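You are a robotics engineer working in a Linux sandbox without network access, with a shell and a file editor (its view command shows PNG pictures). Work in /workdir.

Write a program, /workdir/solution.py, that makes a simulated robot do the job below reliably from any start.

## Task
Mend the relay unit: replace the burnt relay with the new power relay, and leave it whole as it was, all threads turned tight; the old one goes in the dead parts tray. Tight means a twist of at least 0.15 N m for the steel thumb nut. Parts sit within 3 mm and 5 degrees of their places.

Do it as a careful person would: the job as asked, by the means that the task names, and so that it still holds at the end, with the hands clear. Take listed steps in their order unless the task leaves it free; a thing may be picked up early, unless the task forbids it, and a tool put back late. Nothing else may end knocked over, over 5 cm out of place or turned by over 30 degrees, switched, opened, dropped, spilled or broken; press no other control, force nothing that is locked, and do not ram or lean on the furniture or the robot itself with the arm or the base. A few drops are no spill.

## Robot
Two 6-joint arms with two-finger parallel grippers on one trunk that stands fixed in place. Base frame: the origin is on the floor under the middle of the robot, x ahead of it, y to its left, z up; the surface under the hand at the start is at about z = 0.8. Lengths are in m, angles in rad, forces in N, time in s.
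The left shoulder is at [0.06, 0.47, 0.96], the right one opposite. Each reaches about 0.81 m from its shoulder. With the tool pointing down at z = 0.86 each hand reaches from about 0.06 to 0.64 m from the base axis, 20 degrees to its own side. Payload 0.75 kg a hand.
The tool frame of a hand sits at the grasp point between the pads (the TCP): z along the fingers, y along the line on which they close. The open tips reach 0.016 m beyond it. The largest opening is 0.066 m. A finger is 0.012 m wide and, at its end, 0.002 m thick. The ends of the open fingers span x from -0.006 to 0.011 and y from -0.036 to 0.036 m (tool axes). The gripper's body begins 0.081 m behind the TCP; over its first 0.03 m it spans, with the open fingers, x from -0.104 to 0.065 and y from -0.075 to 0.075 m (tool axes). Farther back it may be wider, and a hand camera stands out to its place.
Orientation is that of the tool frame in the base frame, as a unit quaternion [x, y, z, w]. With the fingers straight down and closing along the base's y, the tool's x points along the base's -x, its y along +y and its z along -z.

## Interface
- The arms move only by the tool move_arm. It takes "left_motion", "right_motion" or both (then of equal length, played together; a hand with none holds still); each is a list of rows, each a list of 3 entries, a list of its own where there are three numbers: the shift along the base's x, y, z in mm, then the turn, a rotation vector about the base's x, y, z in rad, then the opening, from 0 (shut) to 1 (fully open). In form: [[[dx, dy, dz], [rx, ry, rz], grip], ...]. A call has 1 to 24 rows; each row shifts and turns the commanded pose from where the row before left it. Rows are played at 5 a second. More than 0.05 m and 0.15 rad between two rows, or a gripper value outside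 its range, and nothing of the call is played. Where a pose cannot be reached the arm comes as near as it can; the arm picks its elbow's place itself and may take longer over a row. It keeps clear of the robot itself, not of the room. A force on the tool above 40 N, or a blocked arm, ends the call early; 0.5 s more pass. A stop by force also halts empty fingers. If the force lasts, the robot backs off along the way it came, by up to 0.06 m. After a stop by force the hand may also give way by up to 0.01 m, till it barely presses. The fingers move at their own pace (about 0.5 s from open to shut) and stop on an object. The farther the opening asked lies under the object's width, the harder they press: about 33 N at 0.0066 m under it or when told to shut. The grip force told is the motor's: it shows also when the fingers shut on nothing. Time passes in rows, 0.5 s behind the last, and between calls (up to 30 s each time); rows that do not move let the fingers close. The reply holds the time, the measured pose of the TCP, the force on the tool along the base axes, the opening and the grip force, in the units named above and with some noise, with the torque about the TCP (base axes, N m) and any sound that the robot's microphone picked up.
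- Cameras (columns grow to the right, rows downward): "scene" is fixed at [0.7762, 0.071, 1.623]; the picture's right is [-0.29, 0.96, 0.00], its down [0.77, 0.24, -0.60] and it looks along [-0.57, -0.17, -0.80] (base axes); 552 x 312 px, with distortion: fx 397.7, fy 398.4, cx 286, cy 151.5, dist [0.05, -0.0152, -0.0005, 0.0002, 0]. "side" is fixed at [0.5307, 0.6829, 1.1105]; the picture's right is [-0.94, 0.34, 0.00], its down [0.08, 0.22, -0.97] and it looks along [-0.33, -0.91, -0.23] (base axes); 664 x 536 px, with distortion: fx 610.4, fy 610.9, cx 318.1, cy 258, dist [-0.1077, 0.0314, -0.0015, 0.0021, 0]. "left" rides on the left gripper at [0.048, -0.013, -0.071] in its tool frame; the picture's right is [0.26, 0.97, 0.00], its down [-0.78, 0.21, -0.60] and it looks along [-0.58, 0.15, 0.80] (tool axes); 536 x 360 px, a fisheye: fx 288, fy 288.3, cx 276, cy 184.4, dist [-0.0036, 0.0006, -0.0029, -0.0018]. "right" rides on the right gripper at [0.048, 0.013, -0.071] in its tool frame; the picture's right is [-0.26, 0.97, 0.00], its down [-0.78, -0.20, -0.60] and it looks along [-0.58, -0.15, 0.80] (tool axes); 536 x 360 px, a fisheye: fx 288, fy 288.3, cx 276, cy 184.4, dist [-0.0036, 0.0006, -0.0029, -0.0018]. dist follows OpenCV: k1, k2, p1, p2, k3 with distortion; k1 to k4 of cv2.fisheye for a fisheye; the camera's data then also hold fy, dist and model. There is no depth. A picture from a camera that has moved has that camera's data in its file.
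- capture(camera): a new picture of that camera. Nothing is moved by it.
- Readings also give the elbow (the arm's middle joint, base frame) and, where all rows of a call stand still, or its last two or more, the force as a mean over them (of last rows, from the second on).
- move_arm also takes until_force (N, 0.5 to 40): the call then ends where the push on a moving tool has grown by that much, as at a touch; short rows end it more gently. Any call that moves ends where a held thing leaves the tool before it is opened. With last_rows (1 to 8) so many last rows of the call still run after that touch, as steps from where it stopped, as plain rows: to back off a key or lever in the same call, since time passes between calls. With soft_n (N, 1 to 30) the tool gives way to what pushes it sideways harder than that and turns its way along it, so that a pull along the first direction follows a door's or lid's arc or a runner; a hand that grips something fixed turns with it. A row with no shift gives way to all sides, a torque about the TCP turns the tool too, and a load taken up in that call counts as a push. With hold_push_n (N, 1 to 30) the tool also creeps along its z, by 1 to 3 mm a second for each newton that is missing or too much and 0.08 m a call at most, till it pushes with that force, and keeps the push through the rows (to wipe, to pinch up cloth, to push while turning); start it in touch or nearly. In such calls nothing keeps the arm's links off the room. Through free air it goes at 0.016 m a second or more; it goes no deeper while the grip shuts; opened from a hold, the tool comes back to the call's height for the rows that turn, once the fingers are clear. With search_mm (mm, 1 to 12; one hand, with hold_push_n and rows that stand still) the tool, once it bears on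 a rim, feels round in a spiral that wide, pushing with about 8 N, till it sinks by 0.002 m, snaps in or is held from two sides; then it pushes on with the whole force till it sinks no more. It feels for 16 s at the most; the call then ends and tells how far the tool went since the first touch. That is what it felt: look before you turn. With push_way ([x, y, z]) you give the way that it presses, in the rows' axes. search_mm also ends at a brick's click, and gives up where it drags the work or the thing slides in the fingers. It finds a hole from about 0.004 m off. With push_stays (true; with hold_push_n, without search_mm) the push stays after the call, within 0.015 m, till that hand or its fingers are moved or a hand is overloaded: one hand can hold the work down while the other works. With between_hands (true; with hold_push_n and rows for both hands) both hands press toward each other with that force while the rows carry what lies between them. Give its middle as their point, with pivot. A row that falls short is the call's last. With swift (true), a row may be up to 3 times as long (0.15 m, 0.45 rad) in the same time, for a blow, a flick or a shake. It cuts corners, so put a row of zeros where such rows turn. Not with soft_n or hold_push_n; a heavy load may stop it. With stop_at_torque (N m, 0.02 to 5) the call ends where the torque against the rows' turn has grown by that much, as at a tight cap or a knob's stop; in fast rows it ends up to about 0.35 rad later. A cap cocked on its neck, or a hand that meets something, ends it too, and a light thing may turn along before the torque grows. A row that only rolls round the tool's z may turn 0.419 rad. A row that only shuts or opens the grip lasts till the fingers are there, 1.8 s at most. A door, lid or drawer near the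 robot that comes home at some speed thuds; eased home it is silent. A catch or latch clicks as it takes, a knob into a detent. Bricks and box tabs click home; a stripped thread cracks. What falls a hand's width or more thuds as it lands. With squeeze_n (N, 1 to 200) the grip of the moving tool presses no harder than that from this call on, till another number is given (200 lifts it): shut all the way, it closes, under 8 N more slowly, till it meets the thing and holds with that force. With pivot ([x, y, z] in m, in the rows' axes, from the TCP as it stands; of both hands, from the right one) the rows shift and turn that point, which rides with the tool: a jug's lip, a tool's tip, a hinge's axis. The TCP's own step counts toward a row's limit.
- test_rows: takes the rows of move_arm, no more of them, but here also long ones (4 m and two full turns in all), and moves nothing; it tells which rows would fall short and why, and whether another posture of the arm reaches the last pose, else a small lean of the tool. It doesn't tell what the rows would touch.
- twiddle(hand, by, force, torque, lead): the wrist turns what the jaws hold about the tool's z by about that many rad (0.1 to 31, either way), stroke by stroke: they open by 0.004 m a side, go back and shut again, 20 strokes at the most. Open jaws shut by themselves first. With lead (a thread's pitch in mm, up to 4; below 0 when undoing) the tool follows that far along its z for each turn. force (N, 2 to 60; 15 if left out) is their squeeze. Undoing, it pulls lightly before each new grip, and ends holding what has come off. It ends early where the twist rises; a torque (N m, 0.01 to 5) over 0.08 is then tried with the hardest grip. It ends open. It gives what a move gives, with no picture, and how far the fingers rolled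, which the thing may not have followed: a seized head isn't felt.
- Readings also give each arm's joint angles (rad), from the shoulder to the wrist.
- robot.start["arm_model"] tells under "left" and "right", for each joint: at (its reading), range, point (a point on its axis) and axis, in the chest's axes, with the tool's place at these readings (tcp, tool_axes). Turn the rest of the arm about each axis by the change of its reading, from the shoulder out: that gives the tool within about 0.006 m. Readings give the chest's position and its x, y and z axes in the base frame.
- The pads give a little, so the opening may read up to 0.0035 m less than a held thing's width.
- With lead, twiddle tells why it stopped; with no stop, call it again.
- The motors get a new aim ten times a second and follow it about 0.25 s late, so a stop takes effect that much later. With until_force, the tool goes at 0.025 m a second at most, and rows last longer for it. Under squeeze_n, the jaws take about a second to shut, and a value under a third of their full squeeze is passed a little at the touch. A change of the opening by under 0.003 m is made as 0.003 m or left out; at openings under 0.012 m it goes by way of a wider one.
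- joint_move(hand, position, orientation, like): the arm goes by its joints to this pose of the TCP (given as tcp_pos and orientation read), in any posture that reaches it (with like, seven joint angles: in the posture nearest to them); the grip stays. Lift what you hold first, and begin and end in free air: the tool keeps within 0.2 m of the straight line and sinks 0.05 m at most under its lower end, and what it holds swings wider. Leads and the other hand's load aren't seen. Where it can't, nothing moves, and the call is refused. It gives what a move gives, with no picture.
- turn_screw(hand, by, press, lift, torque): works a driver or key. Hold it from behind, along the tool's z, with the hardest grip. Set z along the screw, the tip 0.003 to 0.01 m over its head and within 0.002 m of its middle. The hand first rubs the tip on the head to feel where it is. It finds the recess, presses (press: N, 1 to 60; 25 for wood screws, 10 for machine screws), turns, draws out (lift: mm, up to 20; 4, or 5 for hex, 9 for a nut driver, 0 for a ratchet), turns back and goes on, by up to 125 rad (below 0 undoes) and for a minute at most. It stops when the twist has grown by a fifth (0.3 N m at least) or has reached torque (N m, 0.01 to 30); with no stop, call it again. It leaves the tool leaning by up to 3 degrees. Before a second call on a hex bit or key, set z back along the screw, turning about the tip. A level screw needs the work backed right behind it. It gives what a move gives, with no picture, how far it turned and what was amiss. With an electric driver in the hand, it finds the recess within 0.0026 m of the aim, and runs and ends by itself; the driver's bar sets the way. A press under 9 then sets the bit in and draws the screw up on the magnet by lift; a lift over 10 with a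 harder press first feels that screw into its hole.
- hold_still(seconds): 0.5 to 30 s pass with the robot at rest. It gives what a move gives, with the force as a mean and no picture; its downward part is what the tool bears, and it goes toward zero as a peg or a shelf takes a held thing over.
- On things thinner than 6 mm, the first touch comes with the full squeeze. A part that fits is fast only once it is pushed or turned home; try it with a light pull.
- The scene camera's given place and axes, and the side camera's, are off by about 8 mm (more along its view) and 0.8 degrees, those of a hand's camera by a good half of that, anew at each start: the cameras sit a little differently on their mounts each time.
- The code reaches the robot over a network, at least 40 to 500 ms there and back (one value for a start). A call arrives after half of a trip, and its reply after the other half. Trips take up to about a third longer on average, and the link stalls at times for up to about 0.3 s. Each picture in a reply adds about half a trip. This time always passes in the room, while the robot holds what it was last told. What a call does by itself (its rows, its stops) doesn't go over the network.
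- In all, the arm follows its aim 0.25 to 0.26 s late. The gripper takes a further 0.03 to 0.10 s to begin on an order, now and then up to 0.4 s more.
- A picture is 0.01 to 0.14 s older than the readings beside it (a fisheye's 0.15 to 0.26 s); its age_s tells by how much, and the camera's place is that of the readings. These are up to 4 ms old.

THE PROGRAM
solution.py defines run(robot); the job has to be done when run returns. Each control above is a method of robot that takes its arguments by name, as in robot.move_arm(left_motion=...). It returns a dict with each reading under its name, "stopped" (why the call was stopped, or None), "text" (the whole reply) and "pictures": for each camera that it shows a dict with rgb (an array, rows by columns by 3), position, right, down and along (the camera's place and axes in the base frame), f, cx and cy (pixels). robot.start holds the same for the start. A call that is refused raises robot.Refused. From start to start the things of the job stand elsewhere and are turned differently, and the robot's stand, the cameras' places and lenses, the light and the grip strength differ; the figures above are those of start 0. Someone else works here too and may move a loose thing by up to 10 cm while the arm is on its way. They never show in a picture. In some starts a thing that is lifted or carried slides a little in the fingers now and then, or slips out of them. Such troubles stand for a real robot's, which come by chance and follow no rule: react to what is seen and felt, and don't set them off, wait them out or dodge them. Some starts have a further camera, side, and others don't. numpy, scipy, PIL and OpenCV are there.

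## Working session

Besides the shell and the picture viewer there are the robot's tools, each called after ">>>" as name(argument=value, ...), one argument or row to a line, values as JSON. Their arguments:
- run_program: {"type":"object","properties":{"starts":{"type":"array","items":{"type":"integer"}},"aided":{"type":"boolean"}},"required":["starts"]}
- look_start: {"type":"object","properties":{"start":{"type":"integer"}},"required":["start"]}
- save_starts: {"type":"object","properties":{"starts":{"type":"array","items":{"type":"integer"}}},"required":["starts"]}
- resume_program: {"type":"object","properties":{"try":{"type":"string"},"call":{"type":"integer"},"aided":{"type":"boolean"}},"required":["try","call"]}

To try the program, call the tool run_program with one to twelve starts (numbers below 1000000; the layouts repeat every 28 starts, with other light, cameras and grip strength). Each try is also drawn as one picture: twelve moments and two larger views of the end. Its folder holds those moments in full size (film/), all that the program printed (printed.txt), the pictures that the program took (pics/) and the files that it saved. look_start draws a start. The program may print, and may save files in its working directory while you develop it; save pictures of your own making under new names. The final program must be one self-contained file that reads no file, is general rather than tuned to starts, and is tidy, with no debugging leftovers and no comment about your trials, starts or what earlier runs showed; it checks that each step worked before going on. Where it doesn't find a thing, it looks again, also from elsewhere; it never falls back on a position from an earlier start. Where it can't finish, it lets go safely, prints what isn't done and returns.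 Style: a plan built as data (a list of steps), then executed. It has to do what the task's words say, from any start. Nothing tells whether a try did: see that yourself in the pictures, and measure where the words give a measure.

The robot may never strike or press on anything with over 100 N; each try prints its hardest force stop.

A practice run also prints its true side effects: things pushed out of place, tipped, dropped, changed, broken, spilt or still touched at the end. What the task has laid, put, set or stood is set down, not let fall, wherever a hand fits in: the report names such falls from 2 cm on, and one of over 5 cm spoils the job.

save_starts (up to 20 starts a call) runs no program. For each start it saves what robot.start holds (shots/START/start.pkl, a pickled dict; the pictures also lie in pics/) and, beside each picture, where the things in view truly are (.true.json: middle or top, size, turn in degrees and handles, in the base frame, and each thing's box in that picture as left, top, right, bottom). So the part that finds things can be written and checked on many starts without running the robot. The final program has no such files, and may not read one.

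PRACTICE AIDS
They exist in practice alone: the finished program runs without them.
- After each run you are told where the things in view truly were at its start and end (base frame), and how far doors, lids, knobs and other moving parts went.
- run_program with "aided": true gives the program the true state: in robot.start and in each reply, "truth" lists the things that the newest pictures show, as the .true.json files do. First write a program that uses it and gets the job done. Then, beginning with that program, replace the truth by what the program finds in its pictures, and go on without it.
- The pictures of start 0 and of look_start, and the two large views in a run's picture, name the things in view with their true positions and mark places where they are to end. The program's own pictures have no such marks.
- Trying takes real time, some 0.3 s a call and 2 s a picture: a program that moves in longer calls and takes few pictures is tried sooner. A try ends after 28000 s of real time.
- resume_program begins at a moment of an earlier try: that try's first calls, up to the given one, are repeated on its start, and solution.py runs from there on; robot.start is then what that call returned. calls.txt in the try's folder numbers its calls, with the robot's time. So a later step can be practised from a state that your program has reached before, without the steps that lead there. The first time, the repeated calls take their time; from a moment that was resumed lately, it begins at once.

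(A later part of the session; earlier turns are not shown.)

```bash
cd /workdir && sed -n 330,480p src/b_vision.py && cat src/b_vision2.py
```

```text
def tray_shape():
    shape = Shape().rect(-65, 65, -50, 50, 24).rect(-65, 65, -50, 50, 0)
    shape.rect(-61.3, 61.3, -46, 46, 24).rect(-61.3, 61.3, -46, 46, 4.8).block(-65, 65, -50, 50, 0, 4.8)
    for side in (-1, 1):
        shape.block(*sorted((side * 61.3, side * 65)), -50, 50, 0, 24)
        shape.block(-65, 65, *sorted((side * 46, side * 50)), 0, 24)
    return shape


def holder_shape():
    """The new relay's holder: a plate with a label, a pocket and a wall."""
    shape = Shape().rect(-40, 40, -40, 40, 8).block(-40, 40, -40, 40, 0, 8).rect(-22, 22, -36, -21, 8.1)
    shape.rect(-13.5, 13.5, -13.5, 13.5, 20).rect(-8.5, 8.5, -9.4, 9.4, 20).block(-13.5, 13.5, -13.5, 13.5, 8, 20)
    return shape.rect(-40, 40, 36, 40, 28).block(-40, 40, 36, 40, 8, 28)


def blobs(mask, least):
    """The pixels of each patch of a mask, largest first."""
    count, labels, stats, _ = cv2.connectedComponentsWithStats(mask.astype(np.uint8))
    order = [i for i in np.argsort(-stats[:, 4]) if i and stats[i, 4] >= least]
    return [np.argwhere(labels == i)[:, ::-1].astype(float) for i in order]


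def spot_flat(picture, shape, level, near, span):
    """Poses around a rough one at which the shape's edges at this level suit the picture."""
    step = 0.002
    flat = np.flatnonzero((np.abs(shape.points[:, 2] - level) < MM) & (np.abs(shape.ways[:, 2]) < 0.1))
    flat = flat[::len(flat) // 80 + 1]
    rim, reach = int(norm(shape.points[flat, :2], axis=1).max() / step) + 2, int(span / step)
    ticks = np.arange(-reach - rim, reach + rim + 1) * step
    ground = np.stack(np.meshgrid(ticks, ticks, level, indexing="ij"), -1)[:, :, 0] + near[:3, 3]
    pixels = picture.pixels(ground)
    grey = cv2.GaussianBlur(np.log(picture.colours(pixels).mean(2) + 15), (0, 0), 1.0)
    slopes = np.dstack(np.gradient(grey)) * picture.inside(pixels, 8)[..., None]
    slopes /= norm(slopes, axis=2, keepdims=True) + 0.04
    found, side = [], 2 * reach + 1
    for turn in np.radians(np.arange(-90, 90, 4)):
        R, merit = spin(heading(near) + turn), 0
        for point, way in zip(shape.points[flat] @ R.T, shape.ways[flat] @ R.T):
            i, j = np.rint(point[:2] / step).astype(int) + rim
            window = slopes[i:i + side, j:j + side]
            merit = merit + np.abs(window @ [way[1], -way[0]]) - np.abs(window @ way[:2])
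        for _ in range(3):
            i, j = np.unravel_index(merit.argmax(), merit.shape)
            found.append((merit[i, j], pose(R, ground[i + rim, j + rim] - UP * level)))
            merit[max(i - 5, 0):i + 6, max(j - 5, 0):j + 6] = -np.inf
    return [T for _, T in sorted(found, key=lambda item: -item[0])[:6]]


def spot_tumbled(shots, shape, turns, ground, step):
    """The poses, of these turns on these points of ground, at which the shape's edges best suit the pictures."""
    poses, middle = [shape.resting(R, np.zeros(3)) for R in turns], ground.mean(0)
    merits = np.zeros((len(poses), len(ground)))
    for shot in shots:
        eye = shot.pose[:3, 3] - middle
        grain = shot.grain(0.4 * step * shot.focal[0] / norm(eye))
        for merit, T in zip(merits, poses):
            seen = np.flatnonzero(shape.seen_from(apply(inv(T), eye)))
            seen = seen[np.linspace(0, len(seen) - 1, 30).astype(int)]
            points, ways = apply(T, shape.points[seen]), shape.ways[seen] @ T[:3, :3].T
            along = unit(shot.pixels(points + middle + ways * MM) - shot.pixels(points + middle)) @ [1, 1j]
            merit -= (shot.pick(grain, shot.pixels(points + ground[:, None])) / along ** 2).real.mean(1)
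    return [shift(*ground[merits[i].argmax()]) @ poses[i] for i in np.argsort(-merits.max(1))[:10]]


def grid(point, span, step):
    """A level square of points around this one."""
    ticks = np.arange(-span, span + step / 2, step)
    return point + np.stack(np.meshgrid(ticks, ticks, 0), -1).reshape(-1, 3)


def spot_cover(picture, shape, lift=0.0):
    """The cover's pose from the green in a picture, wherever it is; None if it does not show."""
    green = cv2.morphologyEx(picture.green().astype(np.uint8), cv2.MORPH_OPEN, np.ones((3, 3)))
    hull, guesses = Shape(10).box(-90, 90, -60, 60, 24, 85).points, []
    merit = np.where(picture.hidden, 0, green * 2.0 - 1)
    for blob in blobs(green, 150)[:2]:
        x, y, _ = np.median(picture.on_level(blob, BENCH + lift + 0.07), 0)
        for turn in np.radians(np.arange(0, 180, 10)):
            def overlap(place):
                T = inv(picture.pose) @ pose(spin(turn), place)
                return (merit * picture.silhouette(apply(T, hull))).sum()
            place = np.array([x, y, BENCH + lift])
            for stride in (0.024, 0.012, 0.006, 0.003):
                place = max((place + stride * np.array(way) for way in COMPASS), key=overlap)
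            guesses.append((overlap(place), turn, place))
    guesses = [pose(spin(turn + flip), place) for flip in (0, np.pi)
               for _, turn, place in sorted(guesses, key=lambda guess: -guess[0])[:3]]
    spread = [0.01, 0.01, 0.003, 0.01, 0.01, 0.1]
    return best_fit(shape, [(picture, picture.pose)], guesses, spread, (5, 3, 2, 2)) if guesses else None


def align_cover(picture, T):
    """Shifts a rough pose of the cover (camera frame) onto the green in the picture."""
    green = np.where(picture.hidden, 0, picture.green() * 2 - 1).astype(np.float32)[::2, ::2]
    hull, best = Shape(10).box(-90, 90, -60, 60, 24, 85).points, (-np.inf,)
    for scale in (0.92, 0.96, 1, 1.04, 1.08):
        for turn in (-0.14, -0.07, 0, 0.07, 0.14):
            guess = pose(T[:3, :3] @ spin(turn), T[:3, 3] * scale)
            mask = np.zeros(np.add(green.shape, 80), np.uint8)
            corners = np.rint(picture.project(apply(guess, hull)) / 2 + 40).astype(np.int32)
            cv2.fillConvexPoly(mask, cv2.convexHull(corners), 1)
            match = cv2.matchTemplate(mask.astype(np.float32), green, cv2.TM_CCORR)
            _, merit, _, place = cv2.minMaxLoc(match)
            if merit > best[0]:
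                best = merit, guess, 80 - 2 * np.array(place)
    _, guess, pixels = best
    middle = apply(guess, [0, 0, 0.085])
    ray = picture.rays(picture.project(middle) + pixels)[0]
    return pose(rot(np.cross(unit(middle), ray))) @ guess


SOCKETS = [(-48, -28), (0, -28), (48, -28)]


def add_relay(shape, x=0, y=0, z=0, label=True):
    """A relay whose pins end at this place."""
    shape.rect(x - 13.7, x + 13.7, y - 11.8, y + 11.8, z + 45)
    for dx in (-13.8, 13.8):
        for dy in (-11.8, 11.8):
            shape.line((x + dx, y + dy, z + 10), (x + dx, y + dy, z + 44))
    if label:
        shape.rect(x - 11, x + 11, y - 9, y + 9, z + 45.1)
    return shape.block(x - 13.8, x + 13.8, y - 11.8, y + 11.8, z + 9, z + 45)


def relay_shape(label=True):
    shape = add_relay(Shape(1.5), label=label).rect(-14, 14, -12, 12, 9.2).rect(-13.9, 13.9, -11.9, 11.9, 14.2)
    for x in (-7, 7):
        for y in (-8.5, -3.5, 3.5, 8.5):
            shape.line((x, y, 0), (x, y, 9))
    return shape


def open_shape(contents):
    """The unit without its cover; each socket is empty or holds a good or a burnt relay."""
    shape = Shape().rect(-85.1, 85.1, -55.1, 55.1, 29.2).block(-90, 90, -60, 60, 0, 24)
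    shape.rect(-41, 13, 23, 45, 70.6).block(-41, 13, 23, 45, 29, 70.6).block(-30, 2, 15, 53, 35, 63)
    for x in (26, 45):
        shape.ring(x, 34, 57.1, 5.4).drum(x, 34, 29, 57, 7.5)
    for x, y in STUDS:
        shape.drum(x, y, 29, 97, 4)
    for (x, y), content in zip(SOCKETS, contents):
        shape.box(x - 15, x + 15, y - 15, y + 15, 29.2, 41)
        if content != "empty":
            add_relay(shape, x, y, 32, content == "good")
        else:
            for dx in (-7, 7):
                for dy in (-6, 6):
                    shape.rect(x + dx - 1, x + dx + 1, y + dy - 3, y + dy + 3, 41.1)
    return shape


RELAY_MIDDLE = shift(z=0.029)


def relay_skin():
    """Patches of a relay's surface about its middle: place, normal times area, part (case, label, foot, pins)."""
    patches = []
    for paint, low, high, count in ((0, (-14, -12, 14.2), (14, 12, 45), (6, 6, 7)),
                                    (2, (-14, -12, 9), (14, 12, 14.2), (6, 6, 2)),
                                    (3, (-8, -9, 0), (8, 9, 9), (4, 4, 2))):
        cell = np.subtract(high, low) / count
        for index in np.ndindex(*count):
            for axis in range(3):
                for side, last in ((-1, 0), (1, count[axis] - 1)):
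                    normal = np.eye(3)[axis] * side
                    point = low + (np.add(index, 0.5) + normal / 2) * cell
                    if index[axis] == last and (axis < 2 or (paint, side) in ((0, 1), (2, -1))):
                        label = axis == 2 and paint == 0 and abs(point[0]) < 10 and abs(point[1]) < 9
                        patches.append(np.r_[point * MM, normal * cell.prod() / cell[axis], paint + label])
    patches = np.array(patches)
    return apply(inv(RELAY_MIDDLE), patches[:, :3]), patches[:, 3:6], patches[:, 6].astype(int)


def relay_patches(picture, colour, near, radius):
    """Place, pixels and area of the patches of this colour and a relay's size around a place, nearest first."""
    found = []
    for blob in blobs(colour(picture), 25):
        place = picture.on_level(blob.mean(0), near[2])[0]
        area = len(blob) * (norm(place - picture.pose[:3, 3]) / picture.focal[0] / MM) ** 2
        if 300 < area < 2000 and norm(place - near) < radius:
            found.append((place, blob, area))
    return sorted(found, key=lambda patch: norm(patch[0] - near))


def meeting_point(eyes, rays, near):
    """The point nearest to some rays, drawn faintly toward a guess."""
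    across = np.eye(3) - rays[:, :, None] * rays[:, None]
    pull = 0.002 * np.eye(3)
    return np.linalg.solve(across.sum(0) + pull, np.einsum("nij,nj->i", across, eyes) + pull @ near)


def paint_maps(picture, colour, blob):
    """How well each pixel suits a relay's case of this colour, its label, its black foot and its pins."""
    warm, _, light = picture.hues(0.4)
    hull = cv2.fillConvexPoly(np.zeros(warm.shape, np.uint8), cv2.convexHull(blob.astype(np.int32)), 1)
    case = colour(picture) & grown(hull, 2)
    if colour is Picture.orange:
        lead = picture.smooth[..., 0] - picture.smooth[..., 2] * np.exp(picture.grey[0] - picture.grey[2])
        case &= lead > 0.3 * cv2.dilate(lead, np.ones((3, 3)))
    bench = np.median(light[grown(hull, 16) & ~grown(hull, 6)])
    plain, lighter = np.clip(4 * warm + 1.4, -0.4, 0.8), np.clip(2 * (light - bench), 0, 1)
    label = np.where(case | ~grown(hull, 1), -1, 3 * lighter - 1)
    foot = np.where(case, -1, np.where(hull, plain - 1.4 * lighter, plain))
    pins = np.where(grown(hull, 2), 0, lighter * (plain > 0.4))
    if colour is Picture.brown:
        label, foot = case * 2 - 1, np.where(case, 0, plain * (light < 0.3))
    maps = np.dstack([case * 2 - 1, label, foot, pins]) * ~picture.hidden[..., None]
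    return cv2.GaussianBlur(maps.astype(np.float32), (0, 0), 1.2)


def match_relay(views, colour, near):
    """A relay's pose, however it lies, from (picture, patch of its case's colour) pairs; and the match's merit."""
    points, normals, paint = relay_skin()
    coloured = paint <= (colour is Picture.brown)
    maps = [paint_maps(picture, colour, blob) for picture, blob in views]
    eyes = np.array([picture.pose[:3, 3] for picture, _ in views])

    def locate(pixels):
        rays = [picture.pose[:3, :3] @ picture.rays(p)[0] for (picture, _), p in zip(views, pixels)]
        return meeting_point(eyes, np.array(rays), near)

    def merit(turns, place):
        total, middles = 0, []
        for (picture, blob), suits, eye in zip(views, maps, eyes):
            lens = (picture.pixels(place + np.eye(3) * MM) - picture.pixels(place)) / MM
            sight = turns.transpose(0, 2, 1) @ (eye - place)
            area = np.maximum(sight @ normals.T - (points * normals).sum(1), 0) / norm(eye - place)
            spread = points @ turns.transpose(0, 2, 1) @ lens / (1 - sight @ points.T / (sight[0] @ sight[0]))[..., None]
            shown = area * coloured + 1e-6
            middles.append(blob.mean(0) - np.einsum("np,npk->nk", shown, spread) / shown.sum(1)[:, None])
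            index = np.clip(np.rint(spread + middles[-1][:, None]).astype(int), 0, picture.size - 1)
            total = total + (area * suits[index[..., 1], index[..., 0], paint]).sum(1) / 1000
        return total / len(views), np.array(middles)

    place, chance = locate([blob.mean(0) for _, blob in views]), np.random.default_rng(0)
    turns = Rotation.random(6000, random_state=0).as_matrix()
    place = locate(np.median(merit(turns[:200], place)[1], 1))
    turns = turns[np.argsort(-merit(turns, place)[0])[:100]]
    for stride in (0.14, 0.1, 0.07, 0.05, 0.03, 0.02):
        tries = rot(chance.normal(0, stride, (30, 3)) * (np.arange(30) > 0)[:, None]) @ turns[:, None]
        merits, middles = merit(tries.reshape(-1, 3, 3), place)
        turns = tries[np.arange(len(turns)), merits.reshape(-1, 30).argmax(1)]
        best = merits.argmax()
        place = locate(middles[:, best])
    return pose(tries.reshape(-1, 3, 3)[best], place) @ inv(RELAY_MIDDLE), merits[best]


def shade(picture, T, y0, y1):
    """Mean log brightness of a band of the label of the relay at pose T; nan where it is hidden."""
    band = np.mgrid[-9:9:37j, y0:y1:9j, 45:45:1j].reshape(3, -1).T * MM
    pixels = picture.pixels(apply(T, band))
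    return np.log(picture.colours(pixels).mean(1) + 5).mean() if picture.inside(pixels).all() else np.nan


class Bench:
    """A map of where the pictures show bare bench."""

    CELL = 0.005

    def __init__(self):
        self.cells = np.mgrid[0.1:0.7:self.CELL, -0.95:0.95:self.CELL, BENCH:BENCH:1j][..., 0].transpose(1, 2, 0)
        self.votes = np.zeros(self.cells.shape[:2])

    def add(self, picture):
        """Bare bench is blue and no brighter than its surroundings; near pictures count most."""
        warm, green, light = (cv2.medianBlur(hue.astype(np.float32), 5) for hue in picture.hues(1.2))
        blue = (warm < -0.2) & (np.abs(green) < 0.1) & ~picture.hidden
        if blue.mean() < 0.02:
            return
        v, u = np.indices(blue.shape) / 300
        terms = np.dstack([u ** 0, u, v, u * u, u * v, v * v])
        bare = blue & (light < terms @ np.linalg.lstsq(terms[blue], light[blue], rcond=None)[0] + 0.45)
        sight = apply(inv(picture.pose), self.cells)
        pixels = picture.project(sight)
        seen = picture.inside(pixels, 12) & (unit(sight)[..., 2] > 0.55)
        self.votes += seen * (picture.pick(bare, pixels) - 0.55) / norm(sight, axis=2) ** 4

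    def distances(self, point):
        return norm(self.cells[..., :2] - point[:2], axis=2)

    def place_for(self, discs, shoulder, wish, taken):
        """A point near the wish and in easy reach, with free bench in these discs (shift along y, radius)."""
        bare = cv2.medianBlur((self.votes > 0).astype(np.uint8), 5)
        room = cv2.distanceTransform(np.pad(bare, 1), cv2.DIST_L2, 5)[1:-1, 1:-1] * self.CELL
        room = np.min([room] + [self.distances(point) - radius for point, radius in taken], 0)
        spare = np.min([np.roll(room, -round(y / self.CELL), 1) - radius for y, radius in discs], 0)
        for y, _ in discs:
            spare[np.abs(self.distances(shoulder - [0, y, 0]) - 0.385) > 0.125] = -1
        merit = np.minimum(spare, 0.005) + 0.1 * np.minimum(spare, 0.03) - 0.02 * self.distances(wish)
        best = np.unravel_index(merit.argmax(), merit.shape)
        if spare[best] < -0.025:
            raise Trouble("no free place shows on the bench")
        return self.cells[best]
```

```bash
cd /workdir && cat dev/wrap.py dev/dbg.py dev/lib.py dev/ed.py mk.sh; cat dev/x.py; ls runs | tail -20
```

```text
# ---- development wrapper
import traceback,time as _time
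class Proxy:
    def __init__(s,robot,n=0): s.r=robot; s.start=robot.start; s.Refused=robot.Refused; s.n=n; s.truth={}; s.t=robot.start.get('time',0)
    def __getattr__(s,name):
        def f(**k):
            try: r=getattr(s.r,name)(**k)
            except s.Refused as e: P('   REFUSED',name,e); s.n+=1; raise
            s.n+=1; s.t=r.get('time',s.t)
            if name=='capture':
                s.seen=[t for t in r.get('truth',[]) if 'centre' in t]
            else:
                x=extra(r)
                x=[y[:130] for y in x if not y.startswith(('truth','stops so far'))]
                if x and x!=s.__dict__.get('last'): P('   !! #%d t%.0f'%(s.n,s.t),x)
                s.last=x
            return r
        return f
G={'k':0,'job':None}
def tru(name,near=None):
    T=[t for t in getattr(G['job'].link.robot,'seen',[]) if name in t['name']]
    if near is not None: T=sorted(T,key=lambda t:norm(np.array(t['centre'][:2])-near[:2]))[:1]
    return ' '.join('T[%s y%s t%s]'%(' '.join('%.0f'%(c*1000) for c in t['centre']),t['yaw'],t['tilt']) for t in T)
NAMES={'relay unit':'relay unit','dead parts tray':'tray','cover':'unit cover','thumb nut':'nut','new relay':'power relay','burnt relay':'burnt','relay holder':'holder'}
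def mm(v): return '['+' '.join('%.1f'%x for x in np.ravel(v)*1000)+']'
def patch(cls,name,after=None,before=None):
    old=getattr(cls,name)
    def new(self,*a,**k):
        c=before(self,*a,**k) if before else None
        r=old(self,*a,**k)
        if after: after(self,r,c,*a,**k)
        return r
    setattr(cls,name,new)
def now(): r=G['job'].link.robot; return '#%d t%.0f'%(r.n,r.t)
def _shot(s,r,c,*a,**k):
    G['k']+=1; r.k=G['k']; G['shot']=r
def _keep(r):
    d=dict(r.__dict__); d.pop('smooth'); d['hidden']=np.packbits(d['hidden']); keep('p%03d'%r.k,d=d)
patch(Arm,'shoot',_shot)
def _look(s,r,c):
    r.mount=s.mount; r.hold=s.hold if s.load else None; _keep(r)
    if s.load: P('   look p%03d'%r.k,s.load.name,'dhold',mm(gap(c,s.hold)),'hold',mm(s.hold[:3,3]),'fit %.2f/%d'%G.get('fit',(0,0)),tru(NAMES[s.load.name],s.tool[:3,3]))
patch(Hand,'look',_look,lambda s:s.hold)
_bf=best_fit
def best_fit(*a,**k):
    f=_bf(*a,**k); G['fit']=(f.score,f.count); G['last']=f; return f
def _refit(s,r,c,shot,guesses):
    P('   see p%03d'%shot.k,s.name,'OK' if r else 'FAIL','%.2f/%d'%G['fit'],'d',c is not None and mm(gap(c,G['last'].pose)),'at',mm(G['last'].pose[:3,3]),'%.1f'%np.degrees(heading(G['last'].pose)),tru(NAMES[s.name],G['last'].pose[:3,3]))
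    shot.fit=G['last'].pose; shot.guess=c; shot.shape=(s.shape.points,s.shape.ways,s.shape.solids); _keep(shot)
patch(Thing,'refit',_refit,lambda s,*a:s.pose)
def _creep(s,r,c,way,stride,force): P('   creep',s.hand[0],mm(way),r,'went',mm(s.tool[:3,3]-c),'F',s.read('force'),now())
patch(Arm,'creep',_creep,lambda s,*a:s.tool[:3,3])
def _go(s,r,c,goal,within=0.004,step=0):
    e=gap(s.tool,goal)
    if norm(e[:3])>within*1.6+0.0004 or norm(e[3:])>(0.02 if within<0.004 else 0.07): P('   go off',s.hand[0],within,mm(e),now())
patch(Arm,'go',_go)
patch(Arm,'find_axis',lambda s,r,c,end:P('   axis changed by',mm(s.axis-c),'sag',mm(s.axis-s.read_pose()[:3,2]),'tool z',mm(s.tool[:3,2])),lambda s,e:s.axis.copy())
patch(Hand,'grasp',lambda s,r,c,t:P('  grasp',s.hand,t.name,'w',s.width,'f',s.read('grip_force'),'hold',mm(s.hold[:3,3]),'moved',mm(s.tool[:3,3]-c),now()),lambda s,t:s.tool[:3,3])
patch(Arm,'set_grip',lambda s,r,c,w:w==0 and G.__setitem__('w',s.width))
patch(Hand,'release',lambda s,r,c,*a:P('  release',s.hand,c.name,mm(c.pose[:3,3]),'z',mm(c.pose[:3,2]),now()),lambda s,*a:s.load)
patch(Job,'stroke',lambda s,r,c,nut,angle,*a,**k:P('   stroke %.1f %.2f'%(nut.rise*1000,angle),r,'turned %.2f'%(nut.hand.joints()[5]-c),'err',mm(nut.hand.tool[:3,3]-s.aim_at_nut(nut,nut.rise)),now()),lambda s,nut,*a,**k:nut.hand.joints()[5])
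patch(Job,'misfit',lambda s,r,c,h,t,p,*a:P('  proud p%03d'%G['k'],t.name,mm(r),'%.2f/%d'%G['fit'],tru(NAMES[t.name],p()[:3,3])))
patch(Job,'find_relay',lambda s,r,c,h,t:P('  relay p%03d'%G['k'],t.name,t.fitted,mm(apply(t.pose,[0,0,0.0225])),'axis',t.pose[:3,2],'head %.0f'%np.degrees(heading(t.pose)),'merit %.2f'%G['merit'],tru(NAMES[t.name],t.pose[:3,3]),now()))
def _sight(s,r,c,h,t,height,turns,ground,*a):
    P('   sight p%03d'%G['k'],t.name,'%.2f/%d'%(r.score,r.count),mm(apply(r.pose,[0,0,0.0075 if 'nut' in t.name else 0.064])),'tilt %.0f'%np.degrees(np.arccos(r.pose[2,2])),'head %.0f'%np.degrees(heading(r.pose)),tru(NAMES[t.name],r.pose[:3,3]),now())
    shot=G['shot']; shot.fit=r.pose; shot.shape=(t.shape.points,t.shape.ways,t.shape.solids); shot.ground=ground; shot.last=t.pose; _keep(shot)
patch(Job,'sight',_sight)
def _lf(s,r,c,h,t,*a):
    r.truths=getattr(s.link.robot,'seen',[]); r.unit=s.unit.pose; _keep(r)
patch(Job,'look_for',_lf)
patch(Job,'best_grip',lambda s,r,c,h,t:P('  best grip z',r[:3,2],'y',r[:3,1],'crowd %.0f'%(1000*s.crowding(t,r)),'roll %.1f'%h.roll_at(r)))
patch(Job,'free_place',lambda s,r,c,h,t,*a:P('  place',t.name,h.hand,mm(r[:2])))
patch(Job,'tip_up',None,lambda s,*a:P('  tip up'))
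patch(Arm,'feel_in',lambda s,r,c,f:P('   feel_in went',mm(s.tool[:3,3]-c),now()),lambda s,f:s.tool[:3,3])
patch(Job,'survey',lambda s,r,c,h,a:P('  cal',h.hand,np.degrees(h.offsets),mm(r[:3,3]),'%.1f'%np.degrees(heading(r)),tru('relay unit'),now()))
patch(Job,'find_burnt',lambda s,r,c:P('  socket',s.socket,tru('burnt')))
patch(Job,'steer',lambda s,r,c,h,p,*a:P('  lined',mm(gap(h.carried,p())),now()))
patch(Job,'seat',lambda s,r,c,h,p,*a:P('  seated',mm(gap(p,h.carried)),now()))
PLAN=[(e[0],getattr(Job,e[1].__name__ if e[1].__name__!='new' else 0),*e[2:]) for e in PLAN]
_mr=match_relay
def match_relay(*a):
    r=_mr(*a); G['merit']=r[1]; P('   match',[v[0].k for v in a[0]],'%.2f'%r[1]); return r
def print(*a):
    import builtins; builtins.print(*a); P('PRINT',now(),*a,'w',G.get('w'))
def dump(job,name):
    r,job.link.robot,rep,job.link.reply=job.link.robot,None,job.link.reply,None
    def st(o): return {k:v for k,v in o.__dict__.items() if k not in('link',)}
    things=[job.unit,job.tray,job.cover,*job.nuts,job.relay,job.burnt,job.holder]
    d=dict(n=r.n,k=G['k'],hands=[{**st(h),'load':things.index(h.load) if h.load else None} for h in job.hands],
           things=[{k:(v.hand if k=='hand' and v else v) for k,v in st(t).items() if k in('pose','fitted','stud','hand','spot','lost','rise')} for t in things],
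           bench=st(job.bench),rest={k:v for k,v in st(job).items() if isinstance(v,(np.ndarray,int,float,type(None)))},start={k:r.start[k] for k in r.start if k!='pictures'},cams={c:{k:v for k,v in p.items() if k!='rgb'} for c,p in r.start['pictures'].items()})
    job.link.robot,job.link.reply=r,rep; keep(name,**d)
def load(robot,path):
    d=pickle.load(open(path,'rb')); p=Proxy(robot,d['n']); G['k']=d['k']; reply=robot.start; p.start={**d['start'],'pictures':d['cams']}
    job=Job(p); job.link.reply=reply; things=[job.unit,job.tray,job.cover,*job.nuts,job.relay,job.burnt,job.holder]
    for h,s in zip(job.hands,d['hands']): h.__dict__.update({**s,'load':None if s['load'] is None else things[s['load']]})
    for t,s in zip(things,d['things']):
        t.__dict__.update(s)
        if s.get('hand'): t.hand=job.hands[HANDS.index(s['hand'])]
    job.bench.__dict__.update(d['bench']); job.__dict__.update(d['rest']); job.mark(job.cover,job.cover.fitted)
    if 'spare' in d['rest']: job.cover.spot=pose(spin(-np.pi/2),job.spare-UP*0.024); job.unit.fitted=job.tray.fitted=False; job.old=1
    return job
RESUME=None; STOP=99; DROPS={}; SEED=0
_play=Arm.play
def _dropping(s,steps,**o):
    if s.load and G.get('drop') is not None and not o and not (s.load.fitted and s.load.name!='cover'):
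        for i,st in enumerate(steps):
            G['drop']-=norm(st[:3])
            if G['drop']<0:
                G['drop']=None; w=s.width
                if i: _play(s,steps[:i])
                s.grip=(w+0.008)/0.066; _play(s,list(steps[i:i+1])+[np.zeros(6)]*3); s.grip=0.0
                P('INJECTED DROP',s.load.name,mm(s.carried[:3,3]),now()); return _play(s,np.zeros((4,6)))
    return _play(s,steps,**o)
Arm.play=_dropping
def run(robot):
    first=RESUME[1] if RESUME else 0
    job=G['job']=load(robot,'/workdir/runs/%s/c%02d.pkl'%RESUME) if RESUME else Job(Proxy(robot))
    first+=getattr(job,'old',0); G['rng']=np.random.default_rng(int(abs(robot.start['right_tcp_pos'][0])*1e4)+SEED)
    try:
        for index,entry in enumerate(PLAN[:STOP]):
            if index<first: continue
            G['drop']=G['rng'].uniform(*DROPS[index]) if index in DROPS else None
            dump(job,'c%02d'%index); P('STEP',index,entry[0],now())
            if not attempt(job,*entry):
                job.let_go(); print('Not done:',entry[0]); return
        dump(job,'c%02d'%min(STOP,len(PLAN))); print('Done',now())
    except Exception: P(traceback.format_exc()); raise

# ---- development helpers
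import pickle,os
np.set_printoptions(precision=2, suppress=True, linewidth=200)
_f=open('log.txt','a')
def P(*a): _f.write(" ".join(map(str,a))+"\n"); _f.flush()
def draw(pic,shape,T,sc=2,gam=0.7,im=None,col=(0,255,255)):
    if im is None: im=cv2.resize((255*(pic.rgb/255.)**gam).astype(np.uint8),None,fx=sc,fy=sc,interpolation=cv2.INTER_CUBIC)
    if shape is not None:
        for u in outline(pic,shape,T)[1]: cv2.circle(im,tuple(np.round(((u+0.5)*sc-0.5)*16).astype(int).tolist()),14,col,-1,cv2.LINE_AA,4)
    return im
def save(name,im): cv2.imwrite(name+'.png',np.ascontiguousarray(im[...,::-1]))
def things(r,name): return [t for t in r['truth'] if t['name']==name and 'centre' in t]
def show(A,tag=''):
    r=A.link.reply; h=A.hand
    P(tag,'t',r['time'],'p',A.tool[:3,3]*1000,'F',r[h+'_force'],'T',r[h+'_wrist_torque'],'w',r[h+'_gripper_width'],r[h+'_grip_force'],'roll',r[h+'_joint angles'][6],r['stopped'],extra(r))
def extra(r):
    return [l for l in r['text'].split('\n') if not l.startswith(('time:','left_','right_','chest ','left joints','right joints'))]
def keep(name,**k): pickle.dump(k,open(name+'.pkl','wb'))
def armstate(A): return {k:v for k,v in A.__dict__.items() if k!='link'}
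def restore(L,d):
    A=Arm.__new__(Arm); A.__dict__.update(d); A.link=L; return A
import glob,os,pickle,sys
_cwd=os.getcwd(); os.chdir('/tmp')
for f in sorted(glob.glob('/workdir/src/[a-y]_*.py'))+['/workdir/dev/dbg.py']: exec(compile(open(f).read(),f,'exec'))
os.chdir(_cwd)
def pic(path):
    s=Picture.__new__(Picture); s.__dict__.update(pickle.load(open('/workdir/runs/'+path+'.pkl','rb'))['d'])
    s.smooth=cv2.GaussianBlur(s.rgb.astype(np.float32),(0,0),0.6); s.__dict__.setdefault('grey',np.zeros(3))
    if s.hidden.ndim==1: s.hidden=np.unpackbits(s.hidden)[:s.rgb[...,0].size].reshape(s.rgb.shape[:2])>0
    return s
def sheet(ims,n,f='/workdir/v/a.png'):
    ims=list(ims); H=max(i.shape[0] for i in ims); W=max(i.shape[1] for i in ims)
    ims=[np.pad(i,((0,H-i.shape[0]),(0,W-i.shape[1]),(0,0))) for i in ims]
    while len(ims)%n: ims.append(np.zeros_like(ims[0]))
    cv2.imwrite(f,np.ascontiguousarray(np.vstack([np.hstack(ims[i:i+n]) for i in range(0,len(ims),n)])[...,::-1]))
def ortho(s,T,z,x0,x1,y0,y1,sc=5,gam=0.7,grid=10):
    X,Y=np.meshgrid(np.arange(x0,x1,1/sc),np.arange(y1,y0,-1/sc))
    uv=s.pixels(apply(T,np.stack([X,Y,X*0+z],-1)*MM)).astype(np.float32)
    im=cv2.remap((255*(s.rgb/255.)**gam).astype(np.uint8),uv[...,0],uv[...,1],cv2.INTER_CUBIC)
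    if grid:
        for x in range(int(np.ceil(x0/grid))*grid,int(x1),grid):
            for y in range(int(np.ceil(y0/grid))*grid,int(y1),grid): cv2.circle(im,(int((x-x0)*sc),int((y1-y)*sc)),2 if x==0 or y==0 else 1,(255,0,255),-1)
    return im
class Fixed(Shape):
    cnt=None
    def add(self,p,w):
        self.n=getattr(self,'n',[])+[len(p)]; return Shape.add(self,p,w)
    def line(self,a,b):
        if self.cnt is None: return Shape.line(self,a,b)
        a,way=np.array(a,float),np.subtract(b,a); trim=min(1/norm(way),0.25); sh=np.linspace(trim,1-trim,self.cnt[len(getattr(self,'n',[]))])[:,None]
        return self.add(a+sh*way,way+0*sh)
    def ring(self,x,y,z,r):
        if self.cnt is None: return Shape.ring(self,x,y,z,r)
        a=np.linspace(0,2*np.pi,self.cnt[len(getattr(self,'n',[]))],endpoint=False); sp=np.c_[np.cos(a),np.sin(a),0*a]
        return self.add([x,y,z]+r*sp,np.cross(UP,sp))
def bundle(make,par,obs,step=2,reaches=(6,5,4,3,2,2,2),free=None,prior=2.,spread=[0.001]*3+[0.004]*3):
    """obs: [pic, T(thing in base)]"""
    def mk(p,cnt):
        m=Fixed(step); m.cnt=cnt; make(m,p); return m
    cnt=mk(par,None).n; names=free or list(par); par=dict(par); par0=dict(par); G0=[o[1].copy() for o in obs]
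    for reach in reaches:
        m=mk(par,cnt); dP=[(mk({**par,k:par[k]+0.01},cnt).points-m.points)/0.01 for k in names]
        H=np.eye(len(names))*0.1/prior**2; b=H@np.array([par[k]-par0[k] for k in names]); sc=[]
        for o,g in zip(obs,G0):
            s=o[0]; f=Fit(m,[(s,s.pose)],g if reach>3 else o[1],spread,(reach,reach)); o[1]=f.pose; T=inv(s.pose)@f.pose; sc.append(f.score)
            i,px,n=outline(s,m,T); off,st=s.edges(px,n,reach); r,J=f.misses(np.eye(4),s,inv(s.pose),m.points[i],n,px+n*off[:,None])
            w=np.clip(st/8-0.4,0,1)/(1+(r/max(0.35*reach,0.6))**2)**2
            K=np.stack([(d[i]*J[:,:3]).sum(1) for d in dP],1); W=np.diag(0.25/np.square(spread))
            A=J.T@(J*w[:,None])+W; Bm=J.T@(K*w[:,None]); e=gap(np.eye(4),inv(g)@f.pose)
            H+=K.T@(K*w[:,None])-Bm.T@np.linalg.solve(A,Bm); b+=K.T@(w*r)-Bm.T@np.linalg.solve(A,J.T@(w*r)+W@e)
        x=-np.linalg.solve(H,b)
        for k,v in zip(names,x): par[k]+=v
    sd=0.4*np.sqrt(np.diag(inv(H)))
    print(np.round(sc,2),' '.join('%s=%.2f(%.2f)'%(k,par[k],s_) for k,s_ in zip(names,sd)))
    return par,mk(par,cnt)
def edit(p,pairs):
    p='/workdir/'+p; s=open(p).read()
    for a,b in pairs:
        if isinstance(a,tuple):
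            assert s.count(a[0])==1,(p,a[0],s.count(a[0]))
            i=s.index(a[0]); j=s.index(a[1],i) if a[1] else len(s); s=s[:i]+b+s[j:]
        else:
            assert s.count(a)==1,(p,a,s.count(a)); s=s.replace(a,b)
    open(p,'w').write(s)
#!/bin/bash
cd /workdir; cat src/[a-y]_*.py dev/dbg.py "$@" > solution.py; python3 -m py_compile solution.py
RESUME=('040_start25',10)
039_start3
039_start7
040_start11
040_start25
040_start3
040_start7
041_start25
042_start25
043_start1
043_start10
043_start12
043_start13
043_start17
043_start2
043_start20
043_start22
043_start27
043_start5
043_start7
043_start8
```

```bash
cd /workdir && for s in 5 17 20 13 27; do echo "=== $s"; awk '/^STEP 2 /,/^STEP 3 /' runs/043_start$s/log.txt | cut -c1-200; done
```

```text
=== 5
STEP 2 stand the new relay up #85 t149
  place new relay right [400.0 -480.0]
  best grip z [-0.15 -0.17 -0.97] y [ 0.64  0.73 -0.23] crowd 0 roll 1.4
   creep r [-5.9 -7.2 -38.8] True went [-6.4 -7.6 -40.4] F [2.5 1.9 2.1] #95 t165
PRINT #98 t169 Could not stand the new relay up: the right fingers missed the new relay. w 0.0
   match [26, 27, 29] 1.08
  relay p030 new relay False [408.7 -55.4 812.4] axis [ 0.73 -0.68  0.  ] head 47 merit 1.08 T[421 -63 812 y46.0 t90] #114 t195
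  place new relay right [400.0 -480.0]
  best grip z [-0.04 -0.04 -1.  ] y [ 0.68  0.73 -0.06] crowd 0 roll 1.5
   creep r [-1.5 -2.0 -39.9] True went [-1.4 -2.0 -40.9] F [0.9 0.3 3.2] #124 t209
  grasp right new relay w 0.0273 f 33.2 hold [33.3 0.6 11.7] moved [-0.3 -0.6 -0.6] #125 t210
   creep r [0.0 0.0 30.0] True went [1.2 1.3 33.2] F [-3.8 -3.6 -2.4] #128 t215
   look p031 new relay dhold [-1.6 0.4 0.1 -55.4 -1.3 4.7] hold [31.7 0.4 11.8] fit 0.72/145 T[406 -485 832 y178.0 t90]
   creep r [-0.0 -0.0 -13.5] True went [-0.5 -0.0 -14.0] F [1.4 0.3 2.9] #137 t230
   creep r [-0.0 -0.0 -20.0] False went [0.7 -0.1 -6.2] F [1.8 1.1 9.1] #141 t234
  release right new relay [398.7 -502.5 813.3] z [4.4 1000.0 -4.2] #143 t237
   match [32, 33, 35] 1.03
  relay p036 new relay False [398.2 -479.9 812.9] axis [ 0.03  1.   -0.  ] head -2 merit 1.03 T[405 -485 812 y178.0 t90] #159 t263
  place new relay right [400.0 -480.0]
  tip up
   creep r [-1.0 -23.4 -32.9] True went [-0.8 -23.4 -32.9] F [0.9 0.9 3.6] #169 t281
  grasp right new relay w 0.027 f 33.3 hold [27.1 0.4 27.9] moved [-0.4 -0.9 -0.3] #170 t283
   creep r [0.0 0.0 30.0] True went [0.3 0.5 30.2] F [ 5.8  2.7 -3.6] #174 t288
   look p037 new relay dhold [0.2 0.2 0.5 -10.5 -5.0 -15.8] hold [27.2 0.2 28.5] fit 0.80/119 T[408 -346 842 y178.0 t1]
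   creep r [-0.0 -0.0 -13.1] True went [-0.1 -0.0 -13.2] F [3.4 0.7 0.9] #182 t300
   creep r [-0.0 -0.0 -20.0] False went [1.1 -0.2 -6.8] F [ 2.5 -2.3  8.2] #187 t305
  release right new relay [400.6 -340.8 800.2] z [4.6 -12.4 999.9] #189 t308
   match [39, 41, 38] 1.02
  relay p042 new relay False [400.9 -340.1 822.6] axis [-0.  0.  1.] head 178 merit 1.02 T[409 -346 822 y177.0 t0] #205 t334
STEP 3 choose places for the parts #205 t334
=== 17
STEP 2 stand the new relay up #85 t144
  place new relay right [400.0 -470.0]
  best grip z [-0.2   0.21 -0.96] y [-0.66  0.69  0.29] crowd 0 roll -0.5
   creep r [-7.6 8.5 -38.9] True went [-7.3 9.2 -38.9] F [2.3 0.5 2.7] #93 t156
  grasp right new relay w 0.0268 f 32.8 hold [-23.6 0.5 5.5] moved [-0.4 0.1 -0.5] #94 t157
   creep r [0.0 0.0 30.0] True went [0.1 0.1 30.8] F [-1.2  0.5 -5.2] #98 t162
   look p026 new relay dhold [1.1 -0.4 1.2 15.8 18.8 10.2] hold [-22.4 -0.4 6.7] fit 0.85/167 T[392 -470 835 y180.0 t89]
   creep r [-0.0 -0.0 -15.3] True went [-0.0 0.1 -15.5] F [1.7 1.  3.3] #106 t176
   creep r [-0.0 -0.0 -20.0] False went [-0.0 -0.0 -7.1] F [1.5 0.3 5.2] #110 t180
  release right new relay [397.0 -492.2 812.7] z [17.3 999.7 18.1] #112 t183
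   match [27, 28, 30] 0.97
  relay p031 new relay False [397.8 -470.1 812.8] axis [-0.01  1.    0.01] head 1 merit 0.97 T[391 -470 812 y179.0 t90] #128 t209
  place new relay right [400.0 -470.0]
  tip up
   creep r [0.9 -23.0 -33.7] True went [0.3 -23.0 -33.2] F [1.  1.2 3.1] #137 t226
PRINT #140 t230 Could not stand the new relay up: the right fingers missed the new relay. w 0.0
   match [32, 35, 33] 1.04
  relay p036 new relay False [329.8 -424.6 813.0] axis [-0.03  1.    0.04] head -178 merit 1.04 T[323 -424 812 y-179.0 t90] #156 t256
  place new relay right [400.0 -470.0]
  best grip z [-0.06 -0.   -1.  ] y [-1.   -0.03  0.06] crowd 0 roll -1.4
   creep r [-2.1 -0.2 -40.8] True went [-2.5 -0.2 -40.8] F [0.7 0.7 3.6] #165 t272
  grasp right new relay w 0.0272 f 33.2 hold [33.1 -0.2 13.2] moved [-0.2 -0.0 -0.6] #166 t274
   creep r [0.0 0.0 30.0] True went [0.6 -0.0 30.3] F [-0.9 -1.2 -5.6] #170 t279
   look p037 new relay dhold [-0.7 0.0 -0.2 25.0 31.6 3.0] hold [32.4 0.0 13.0] fit 0.86/151 T[392 -469 835 y179.0 t92]
   creep r [-0.0 -0.0 -16.3] True went [0.0 -0.1 -16.3] F [1.9 0.  3.3] #178 t289
   creep r [-0.0 -0.0 -20.0] False went [-0.1 0.2 -5.1] F [-0.3  0.4  5.7] #181 t292
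  release right new relay [398.4 -491.3 814.8] z [-2.5 999.5 -31.5] #183 t296
   match [38, 39, 41] 0.98
  relay p042 new relay False [398.4 -470.2 812.8] axis [ 0.    1.   -0.01] head 180 merit 0.98 T[392 -469 812 y179.0 t90] #199 t321
  place new relay right [400.0 -470.0]
  tip up
   creep r [0.4 -23.0 -31.8] True went [0.7 -23.4 -31.9] F [0.7 1.8 2.9] #209 t339
  grasp right new relay w 0.0269 f 33.4 hold [27.6 0.3 27.7] moved [-0.2 -0.3 -0.2] #210 t340
   creep r [0.0 0.0 30.0] True went [1.0 0.6 29.7] F [ 5.8  3.1 -3.1] #214 t345
   look p043 new relay dhold [-0.7 0.7 3.3 -34.7 -36.3 2.3] hold [26.8 0.7 31.2] fit 0.81/184 T[393 -328 841 y-180.0 t2]
   creep r [-0.0 -0.0 -12.8] True went [0.3 -0.5 -14.0] F [ 1.8 -0.5  2. ] #222 t356
   creep r [-0.0 -0.0 -20.0] False went [0.1 0.4 -4.7] F [-7.9 -1.   8.4] #226 t360
  release right new relay [398.4 -326.5 801.3] z [52.6 -38.4 997.9] #228 t364
   match [45, 47, 44] 1.00
  relay p048 new relay False [399.3 -327.8 822.7] axis [-0.01 -0.    1.  ] head 180 merit 1.00 T[393 -328 822 y180.0 t0] #244 t389
STEP 3 choose places for the parts #244 t389
=== 20
STEP 2 stand the new relay up #85 t153
  place new relay right [345.0 -525.0]
  best grip z [ 0.04  0.11 -0.99] y [0.35 0.93 0.12] crowd 0 roll 0.7
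   creep r [2.3 4.3 -39.7] True went [1.9 4.5 -40.2] F [ 1.7 -0.3  3.1] #97 t170
  grasp right new relay w 0.0274 f 32.8 hold [38.7 -0.9 18.2] moved [-0.5 0.5 -0.7] #98 t171
   creep r [0.0 0.0 30.0] True went [1.3 0.1 29.3] F [ 0.5 -0.4 -5.8] #101 t176
   look p026 new relay dhold [0.0 0.0 0.0 0.0 0.0 0.0] hold [38.7 -0.0 18.2] fit 0.41/83 T[348 -506 835 y0.0 t86]
   creep r [-0.0 -0.0 -14.9] True went [0.7 0.2 -14.3] F [ 1.3 -0.6  2.8] #110 t190
   creep r [-0.0 -0.0 -20.0] False went [0.1 0.1 -7.7] F [ 0.2 -0.1 10.9] #114 t195
  release right new relay [346.9 -547.5 812.7] z [-10.8 999.9 2.7] #116 t198
   match [27, 28, 31] 1.13
  relay p031 new relay False [345.6 -512.2 810.3] axis [ 0.01 -1.   -0.04] head 1 merit 1.13 T[349 -506 812 y1.0 t90] #132 t224
  place new relay right [345.0 -525.0]
  best grip z [ 0.05  0.   -1.  ] y [1.   0.01 0.05] crowd 0 roll 1.4
   creep r [2.2 0.3 -39.8] True went [2.5 0.3 -40.3] F [2.2 0.9 3.6] #141 t238
PRINT #144 t242 Could not stand the new relay up: the right fingers missed the new relay. w 0.0
   match [32, 33, 35] 1.10
  relay p036 new relay False [292.7 -472.1 810.9] axis [-0.02 -1.    0.02] head 179 merit 1.10 T[295 -466 812 y1.0 t90] #160 t268
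  place new relay right [345.0 -525.0]
  best grip z [-0.15  0.   -0.99] y [ 0.99 -0.02 -0.15] crowd 0 roll 1.6
   creep r [-5.9 -0.1 -39.8] True went [-5.9 -0.0 -39.9] F [1.5 0.5 3.2] #169 t282
  grasp right new relay w 0.0281 f 32.2 hold [32.8 0.0 13.4] moved [-0.2 0.0 -0.3] #170 t283
   creep r [0.0 0.0 30.0] True went [1.3 -0.1 29.6] F [-1.2  0.  -5.4] #173 t288
   !! #174 t290 ['stopped in row 5 (right hand): the held thing left the tool; the commanded pose is now the measured one']
PRINT #177 t294 Could not stand the new relay up: the new relay slipped out of the right hand. w 0.0281
   match [37, 40, 38] 1.10
  relay p041 new relay False [293.4 -505.3 811.5] axis [-0.47 -0.88  0.06] head -28 merit 1.10 T[296 -499 812 y-27.0 t90] #192 t319
  place new relay right [345.0 -525.0]
  best grip z [-0.03  0.01 -1.  ] y [-0.88  0.47  0.03] crowd 0 roll -1.2
   creep r [-1.3 0.8 -40.1] True went [-1.5 1.4 -40.4] F [0.8 0.1 3.4] #203 t339
  grasp right new relay w 0.027 f 32.5 hold [-24.6 -0.6 14.3] moved [-0.2 0.0 -0.2] #204 t340
   creep r [0.0 0.0 30.0] True went [-0.7 0.0 29.8] F [-0.5 -1.  -4.5] #207 t345
   look p042 new relay dhold [-0.5 0.5 -0.4 13.2 -51.1 -13.7] hold [-25.2 0.5 13.8] fit 0.77/143 T[346 -520 836 y-179.0 t93]
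   creep r [-0.0 -0.0 -15.1] True went [0.1 0.3 -15.9] F [ 1.3 -0.3  3.4] #215 t360
   creep r [-0.0 -0.0 -20.0] False went [0.0 0.8 -6.7] F [-0.9  3.6  7.5] #219 t364
  release right new relay [344.0 -547.2 812.6] z [-10.2 998.7 -49.2] #221 t367
   match [43, 44, 47] 1.13
  relay p047 new relay False [343.0 -527.6 810.2] axis [-0.    1.    0.01] head -180 merit 1.13 T[346 -520 812 y-180.0 t90] #237 t394
  place new relay right [345.0 -525.0]
  tip up
   creep r [0.3 -22.5 -32.1] True went [-0.1 -22.7 -32.3] F [1.5 0.9 3.5] #248 t414
  grasp right new relay w 0.027 f 32.8 hold [27.7 0.4 28.2] moved [-0.0 -0.1 -0.1] #249 t416
   creep r [0.0 0.0 30.0] True went [1.3 0.0 30.7] F [-0.3  0.2 -5.7] #252 t420
   look p048 new relay dhold [-1.7 -0.3 -0.9 13.8 -12.4 9.4] hold [26.2 -0.3 27.2] fit 0.83/144 T[346 -379 847 y-179.0 t2]
   creep r [-0.0 -0.0 -16.0] True went [-0.4 0.0 -17.0] F [ 1.1 -0.5  2.9] #260 t432
   creep r [-0.0 -0.0 -20.0] False went [0.5 -0.3 -7.8] F [-5.2  0.4  6.1] #265 t438
  release right new relay [344.0 -383.9 798.5] z [32.3 -15.8 999.4] #267 t440
   match [52, 50, 49] 1.09
  relay p053 new relay False [344.4 -386.5 820.9] axis [-0.01  0.    1.  ] head 180 merit 1.09 T[345 -379 822 y-179.0 t0] #283 t467
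STEP 3 choose places for the parts #283 t467
=== 13
STEP 2 stand the new relay up #85 t163
  place new relay right [400.0 -590.0]
  best grip z [ 0.05 -0.01 -1.  ] y [-0.96  0.29 -0.05] crowd 6 roll -0.8
   go off r 0.0008 [0.5 0.3 0.3 8.7 -17.2 10.5] #89 t171
   creep r [2.5 -0.3 -39.7] False went [3.6 1.4 -33.6] F [-4.4  0.1 14.8] #95 t180
  grasp right new relay w 0.0272 f 33.3 hold [-22.8 3.5 17.8] moved [2.3 -0.8 -0.2] #97 t182
   creep r [0.0 0.0 30.0] True went [-0.1 -0.2 30.4] F [ 0.  -1.1 -5.2] #101 t189
   !! #105 t199 ['heard: thud', 'stopped in row 4 (right hand): the held thing left the tool; the commanded pose is now the measured one']
PRINT #108 t204 Could not stand the new relay up: the new relay slipped out of the right hand. w 0.0272
   match [27, 26, 30] 1.19
  relay p030 new relay False [408.7 -591.5 813.3] axis [ 0.    1.   -0.03] head -68 merit 1.19 T[416 -581 814 y-3.0 t90] #124 t232
  place new relay right [400.0 -590.0]
  tip up
   creep r [0.3 -22.9 -31.5] True went [0.0 -22.8 -31.9] F [-6.9  0.7  1.3] #135 t254
  grasp right new relay w 0.0229 f 33.3 hold [28.6 0.6 27.5] moved [0.4 -0.0 0.2] #136 t255
   creep r [0.0 0.0 30.0] True went [1.1 -0.6 30.7] F [ 7.4 -0.7 -3.4] #140 t262
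   look p031 new relay dhold [-2.5 -0.3 -0.4 11.7 -3.2 9.2] hold [25.6 -0.3 27.8] fit 0.89/147 T[403 -439 849 y-90.0 t1]
   creep r [-0.0 -0.0 -17.4] True went [-0.5 -0.3 -17.6] F [-5.4  3.2  1.6] #149 t276
   creep r [-0.0 -0.0 -20.0] False went [0.7 0.2 -9.4] F [-7.7  2.3  7.3] #155 t283
  release right new relay [398.6 -446.7 797.6] z [23.2 -16.7 999.6] #157 t286
   match [35, 33, 32] 1.10
  relay p036 new relay False [399.0 -448.3 822.3] axis [-0.01 -0.    1.  ] head -92 merit 1.10 T[403 -439 822 y-90.0 t0] #173 t315
STEP 3 choose places for the parts #173 t315
=== 27
STEP 2 stand the new relay up #85 t146
  place new relay right [400.0 -525.0]
  best grip z [ 0.2   0.01 -0.98] y [0.02 1.   0.02] crowd 0 roll 0.9
   creep r [8.2 1.0 -38.4] True went [8.0 1.4 -38.8] F [0.8 1.5 3.3] #95 t160
  grasp right new relay w 0.023 f 28.6 hold [39.2 0.5 8.4] moved [0.1 -0.5 -0.2] #96 t161
   creep r [0.0 0.0 30.0] True went [0.7 0.5 30.7] F [ 0.3 -0.7 -5.1] #99 t166
   look p026 new relay dhold [-0.6 -0.2 1.8 11.3 -0.1 -10.8] hold [38.6 -0.2 10.2] fit 0.75/148 T[397 -526 837 y-29.0 t91]
   creep r [-0.0 -0.0 -15.0] True went [-0.7 -0.2 -15.1] F [ 2.1 -0.7  2.4] #107 t178
   creep r [-0.0 -0.0 -20.0] False went [-0.2 0.1 -7.8] F [-9.6  0.8  8.2] #112 t184
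  release right new relay [397.3 -547.4 813.8] z [-8.5 1000.0 1.6] #114 t186
   match [27, 28, 31] 1.08
  relay p031 new relay False [396.8 -525.4 813.9] axis [ 0.    1.   -0.06] head 116 merit 1.08 T[396 -526 814 y90.0 t90] #130 t212
  place new relay right [400.0 -525.0]
  tip up
   creep r [0.3 -22.6 -32.7] True went [0.5 -22.6 -33.3] F [1.8 1.3 3. ] #142 t233
  grasp right new relay w 0.023 f 29.5 hold [28.9 0.2 26.0] moved [-0.4 -0.5 -0.4] #143 t234
   creep r [0.0 0.0 30.0] True went [0.7 -0.1 29.4] F [-0.8 -0.2 -4.5] #146 t238
   !! #148 t242 ['stopped in row 10 (right hand): the held thing left the tool; the commanded pose is now the measured one']
PRINT #151 t247 Could not stand the new relay up: the new relay slipped out of the right hand. w 0.023
   match [32, 33, 35] 1.15
  relay p036 new relay False [389.4 -422.2 815.1] axis [-0.17  0.99 -0.  ] head 36 merit 1.15 T[388 -423 814 y-177.0 t90] #167 t272
  place new relay right [400.0 -525.0]
  best grip z [-0.01 -0.   -1.  ] y [ 0.99  0.17 -0.01] crowd 0 roll 1.5
   creep r [-0.6 -0.5 -39.7] True went [-0.4 0.3 -39.8] F [0.9 1.  3.5] #177 t285
  grasp right new relay w 0.023 f 28.7 hold [-25.2 0.4 12.5] moved [-0.7 -0.7 -0.2] #178 t286
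   creep r [0.0 0.0 30.0] True went [-0.6 -0.2 29.9] F [ 7.4  0.7 -2.2] #182 t292
   look p037 new relay dhold [-0.6 0.0 5.3 -21.5 16.3 5.7] hold [-25.8 0.0 17.8] fit 0.89/158 T[400 -527 832 y91.0 t89]
   creep r [-0.0 -0.0 -9.8] True went [-0.4 -0.0 -10.2] F [-6.6  1.1  0.4] #191 t303
   creep r [-0.0 -0.0 -20.0] False went [1.0 -0.2 -8.2] F [ 0.7 -1.9 10.9] #196 t309
  release right new relay [401.6 -548.9 813.5] z [10.8 999.8 15.2] #198 t311
   match [38, 39, 42] 1.06
  relay p042 new relay False [401.3 -526.2 813.4] axis [-0.    1.   -0.06] head -67 merit 1.06 T[401 -527 814 y89.0 t90] #214 t336
  place new relay right [400.0 -525.0]
  tip up
   creep r [-0.1 -22.7 -33.5] True went [-0.1 -22.7 -33.3] F [1.3 1.6 2.8] #225 t356
  grasp right new relay w 0.023 f 28.3 hold [28.4 -0.1 26.8] moved [-0.5 -0.5 -0.4] #226 t357
   creep r [0.0 0.0 30.0] True went [0.4 0.3 30.2] F [-0.9 -0.8 -5.7] #229 t362
   look p043 new relay dhold [1.7 0.5 -1.2 -12.5 43.1 10.0] hold [29.2 0.5 27.0] fit 0.73/116 T[398 -388 844 y89.0 t3]
   creep r [-0.0 -0.0 -13.6] True went [0.0 0.4 -14.2] F [1.3 0.4 2.3] #237 t373
   creep r [-0.0 -0.0 -20.0] False went [0.0 -0.1 -6.9] F [-7.7  1.6  6.2] #242 t378
  release right new relay [398.2 -386.8 799.8] z [40.7 47.0 998.1] #244 t381
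   match [45, 47, 44] 1.05
  relay p048 new relay False [398.0 -385.7 822.5] axis [-0.  0.  1.] head 90 merit 1.05 T[397 -388 822 y90.0 t0] #260 t406
STEP 3 choose places for the parts #260 t406
```

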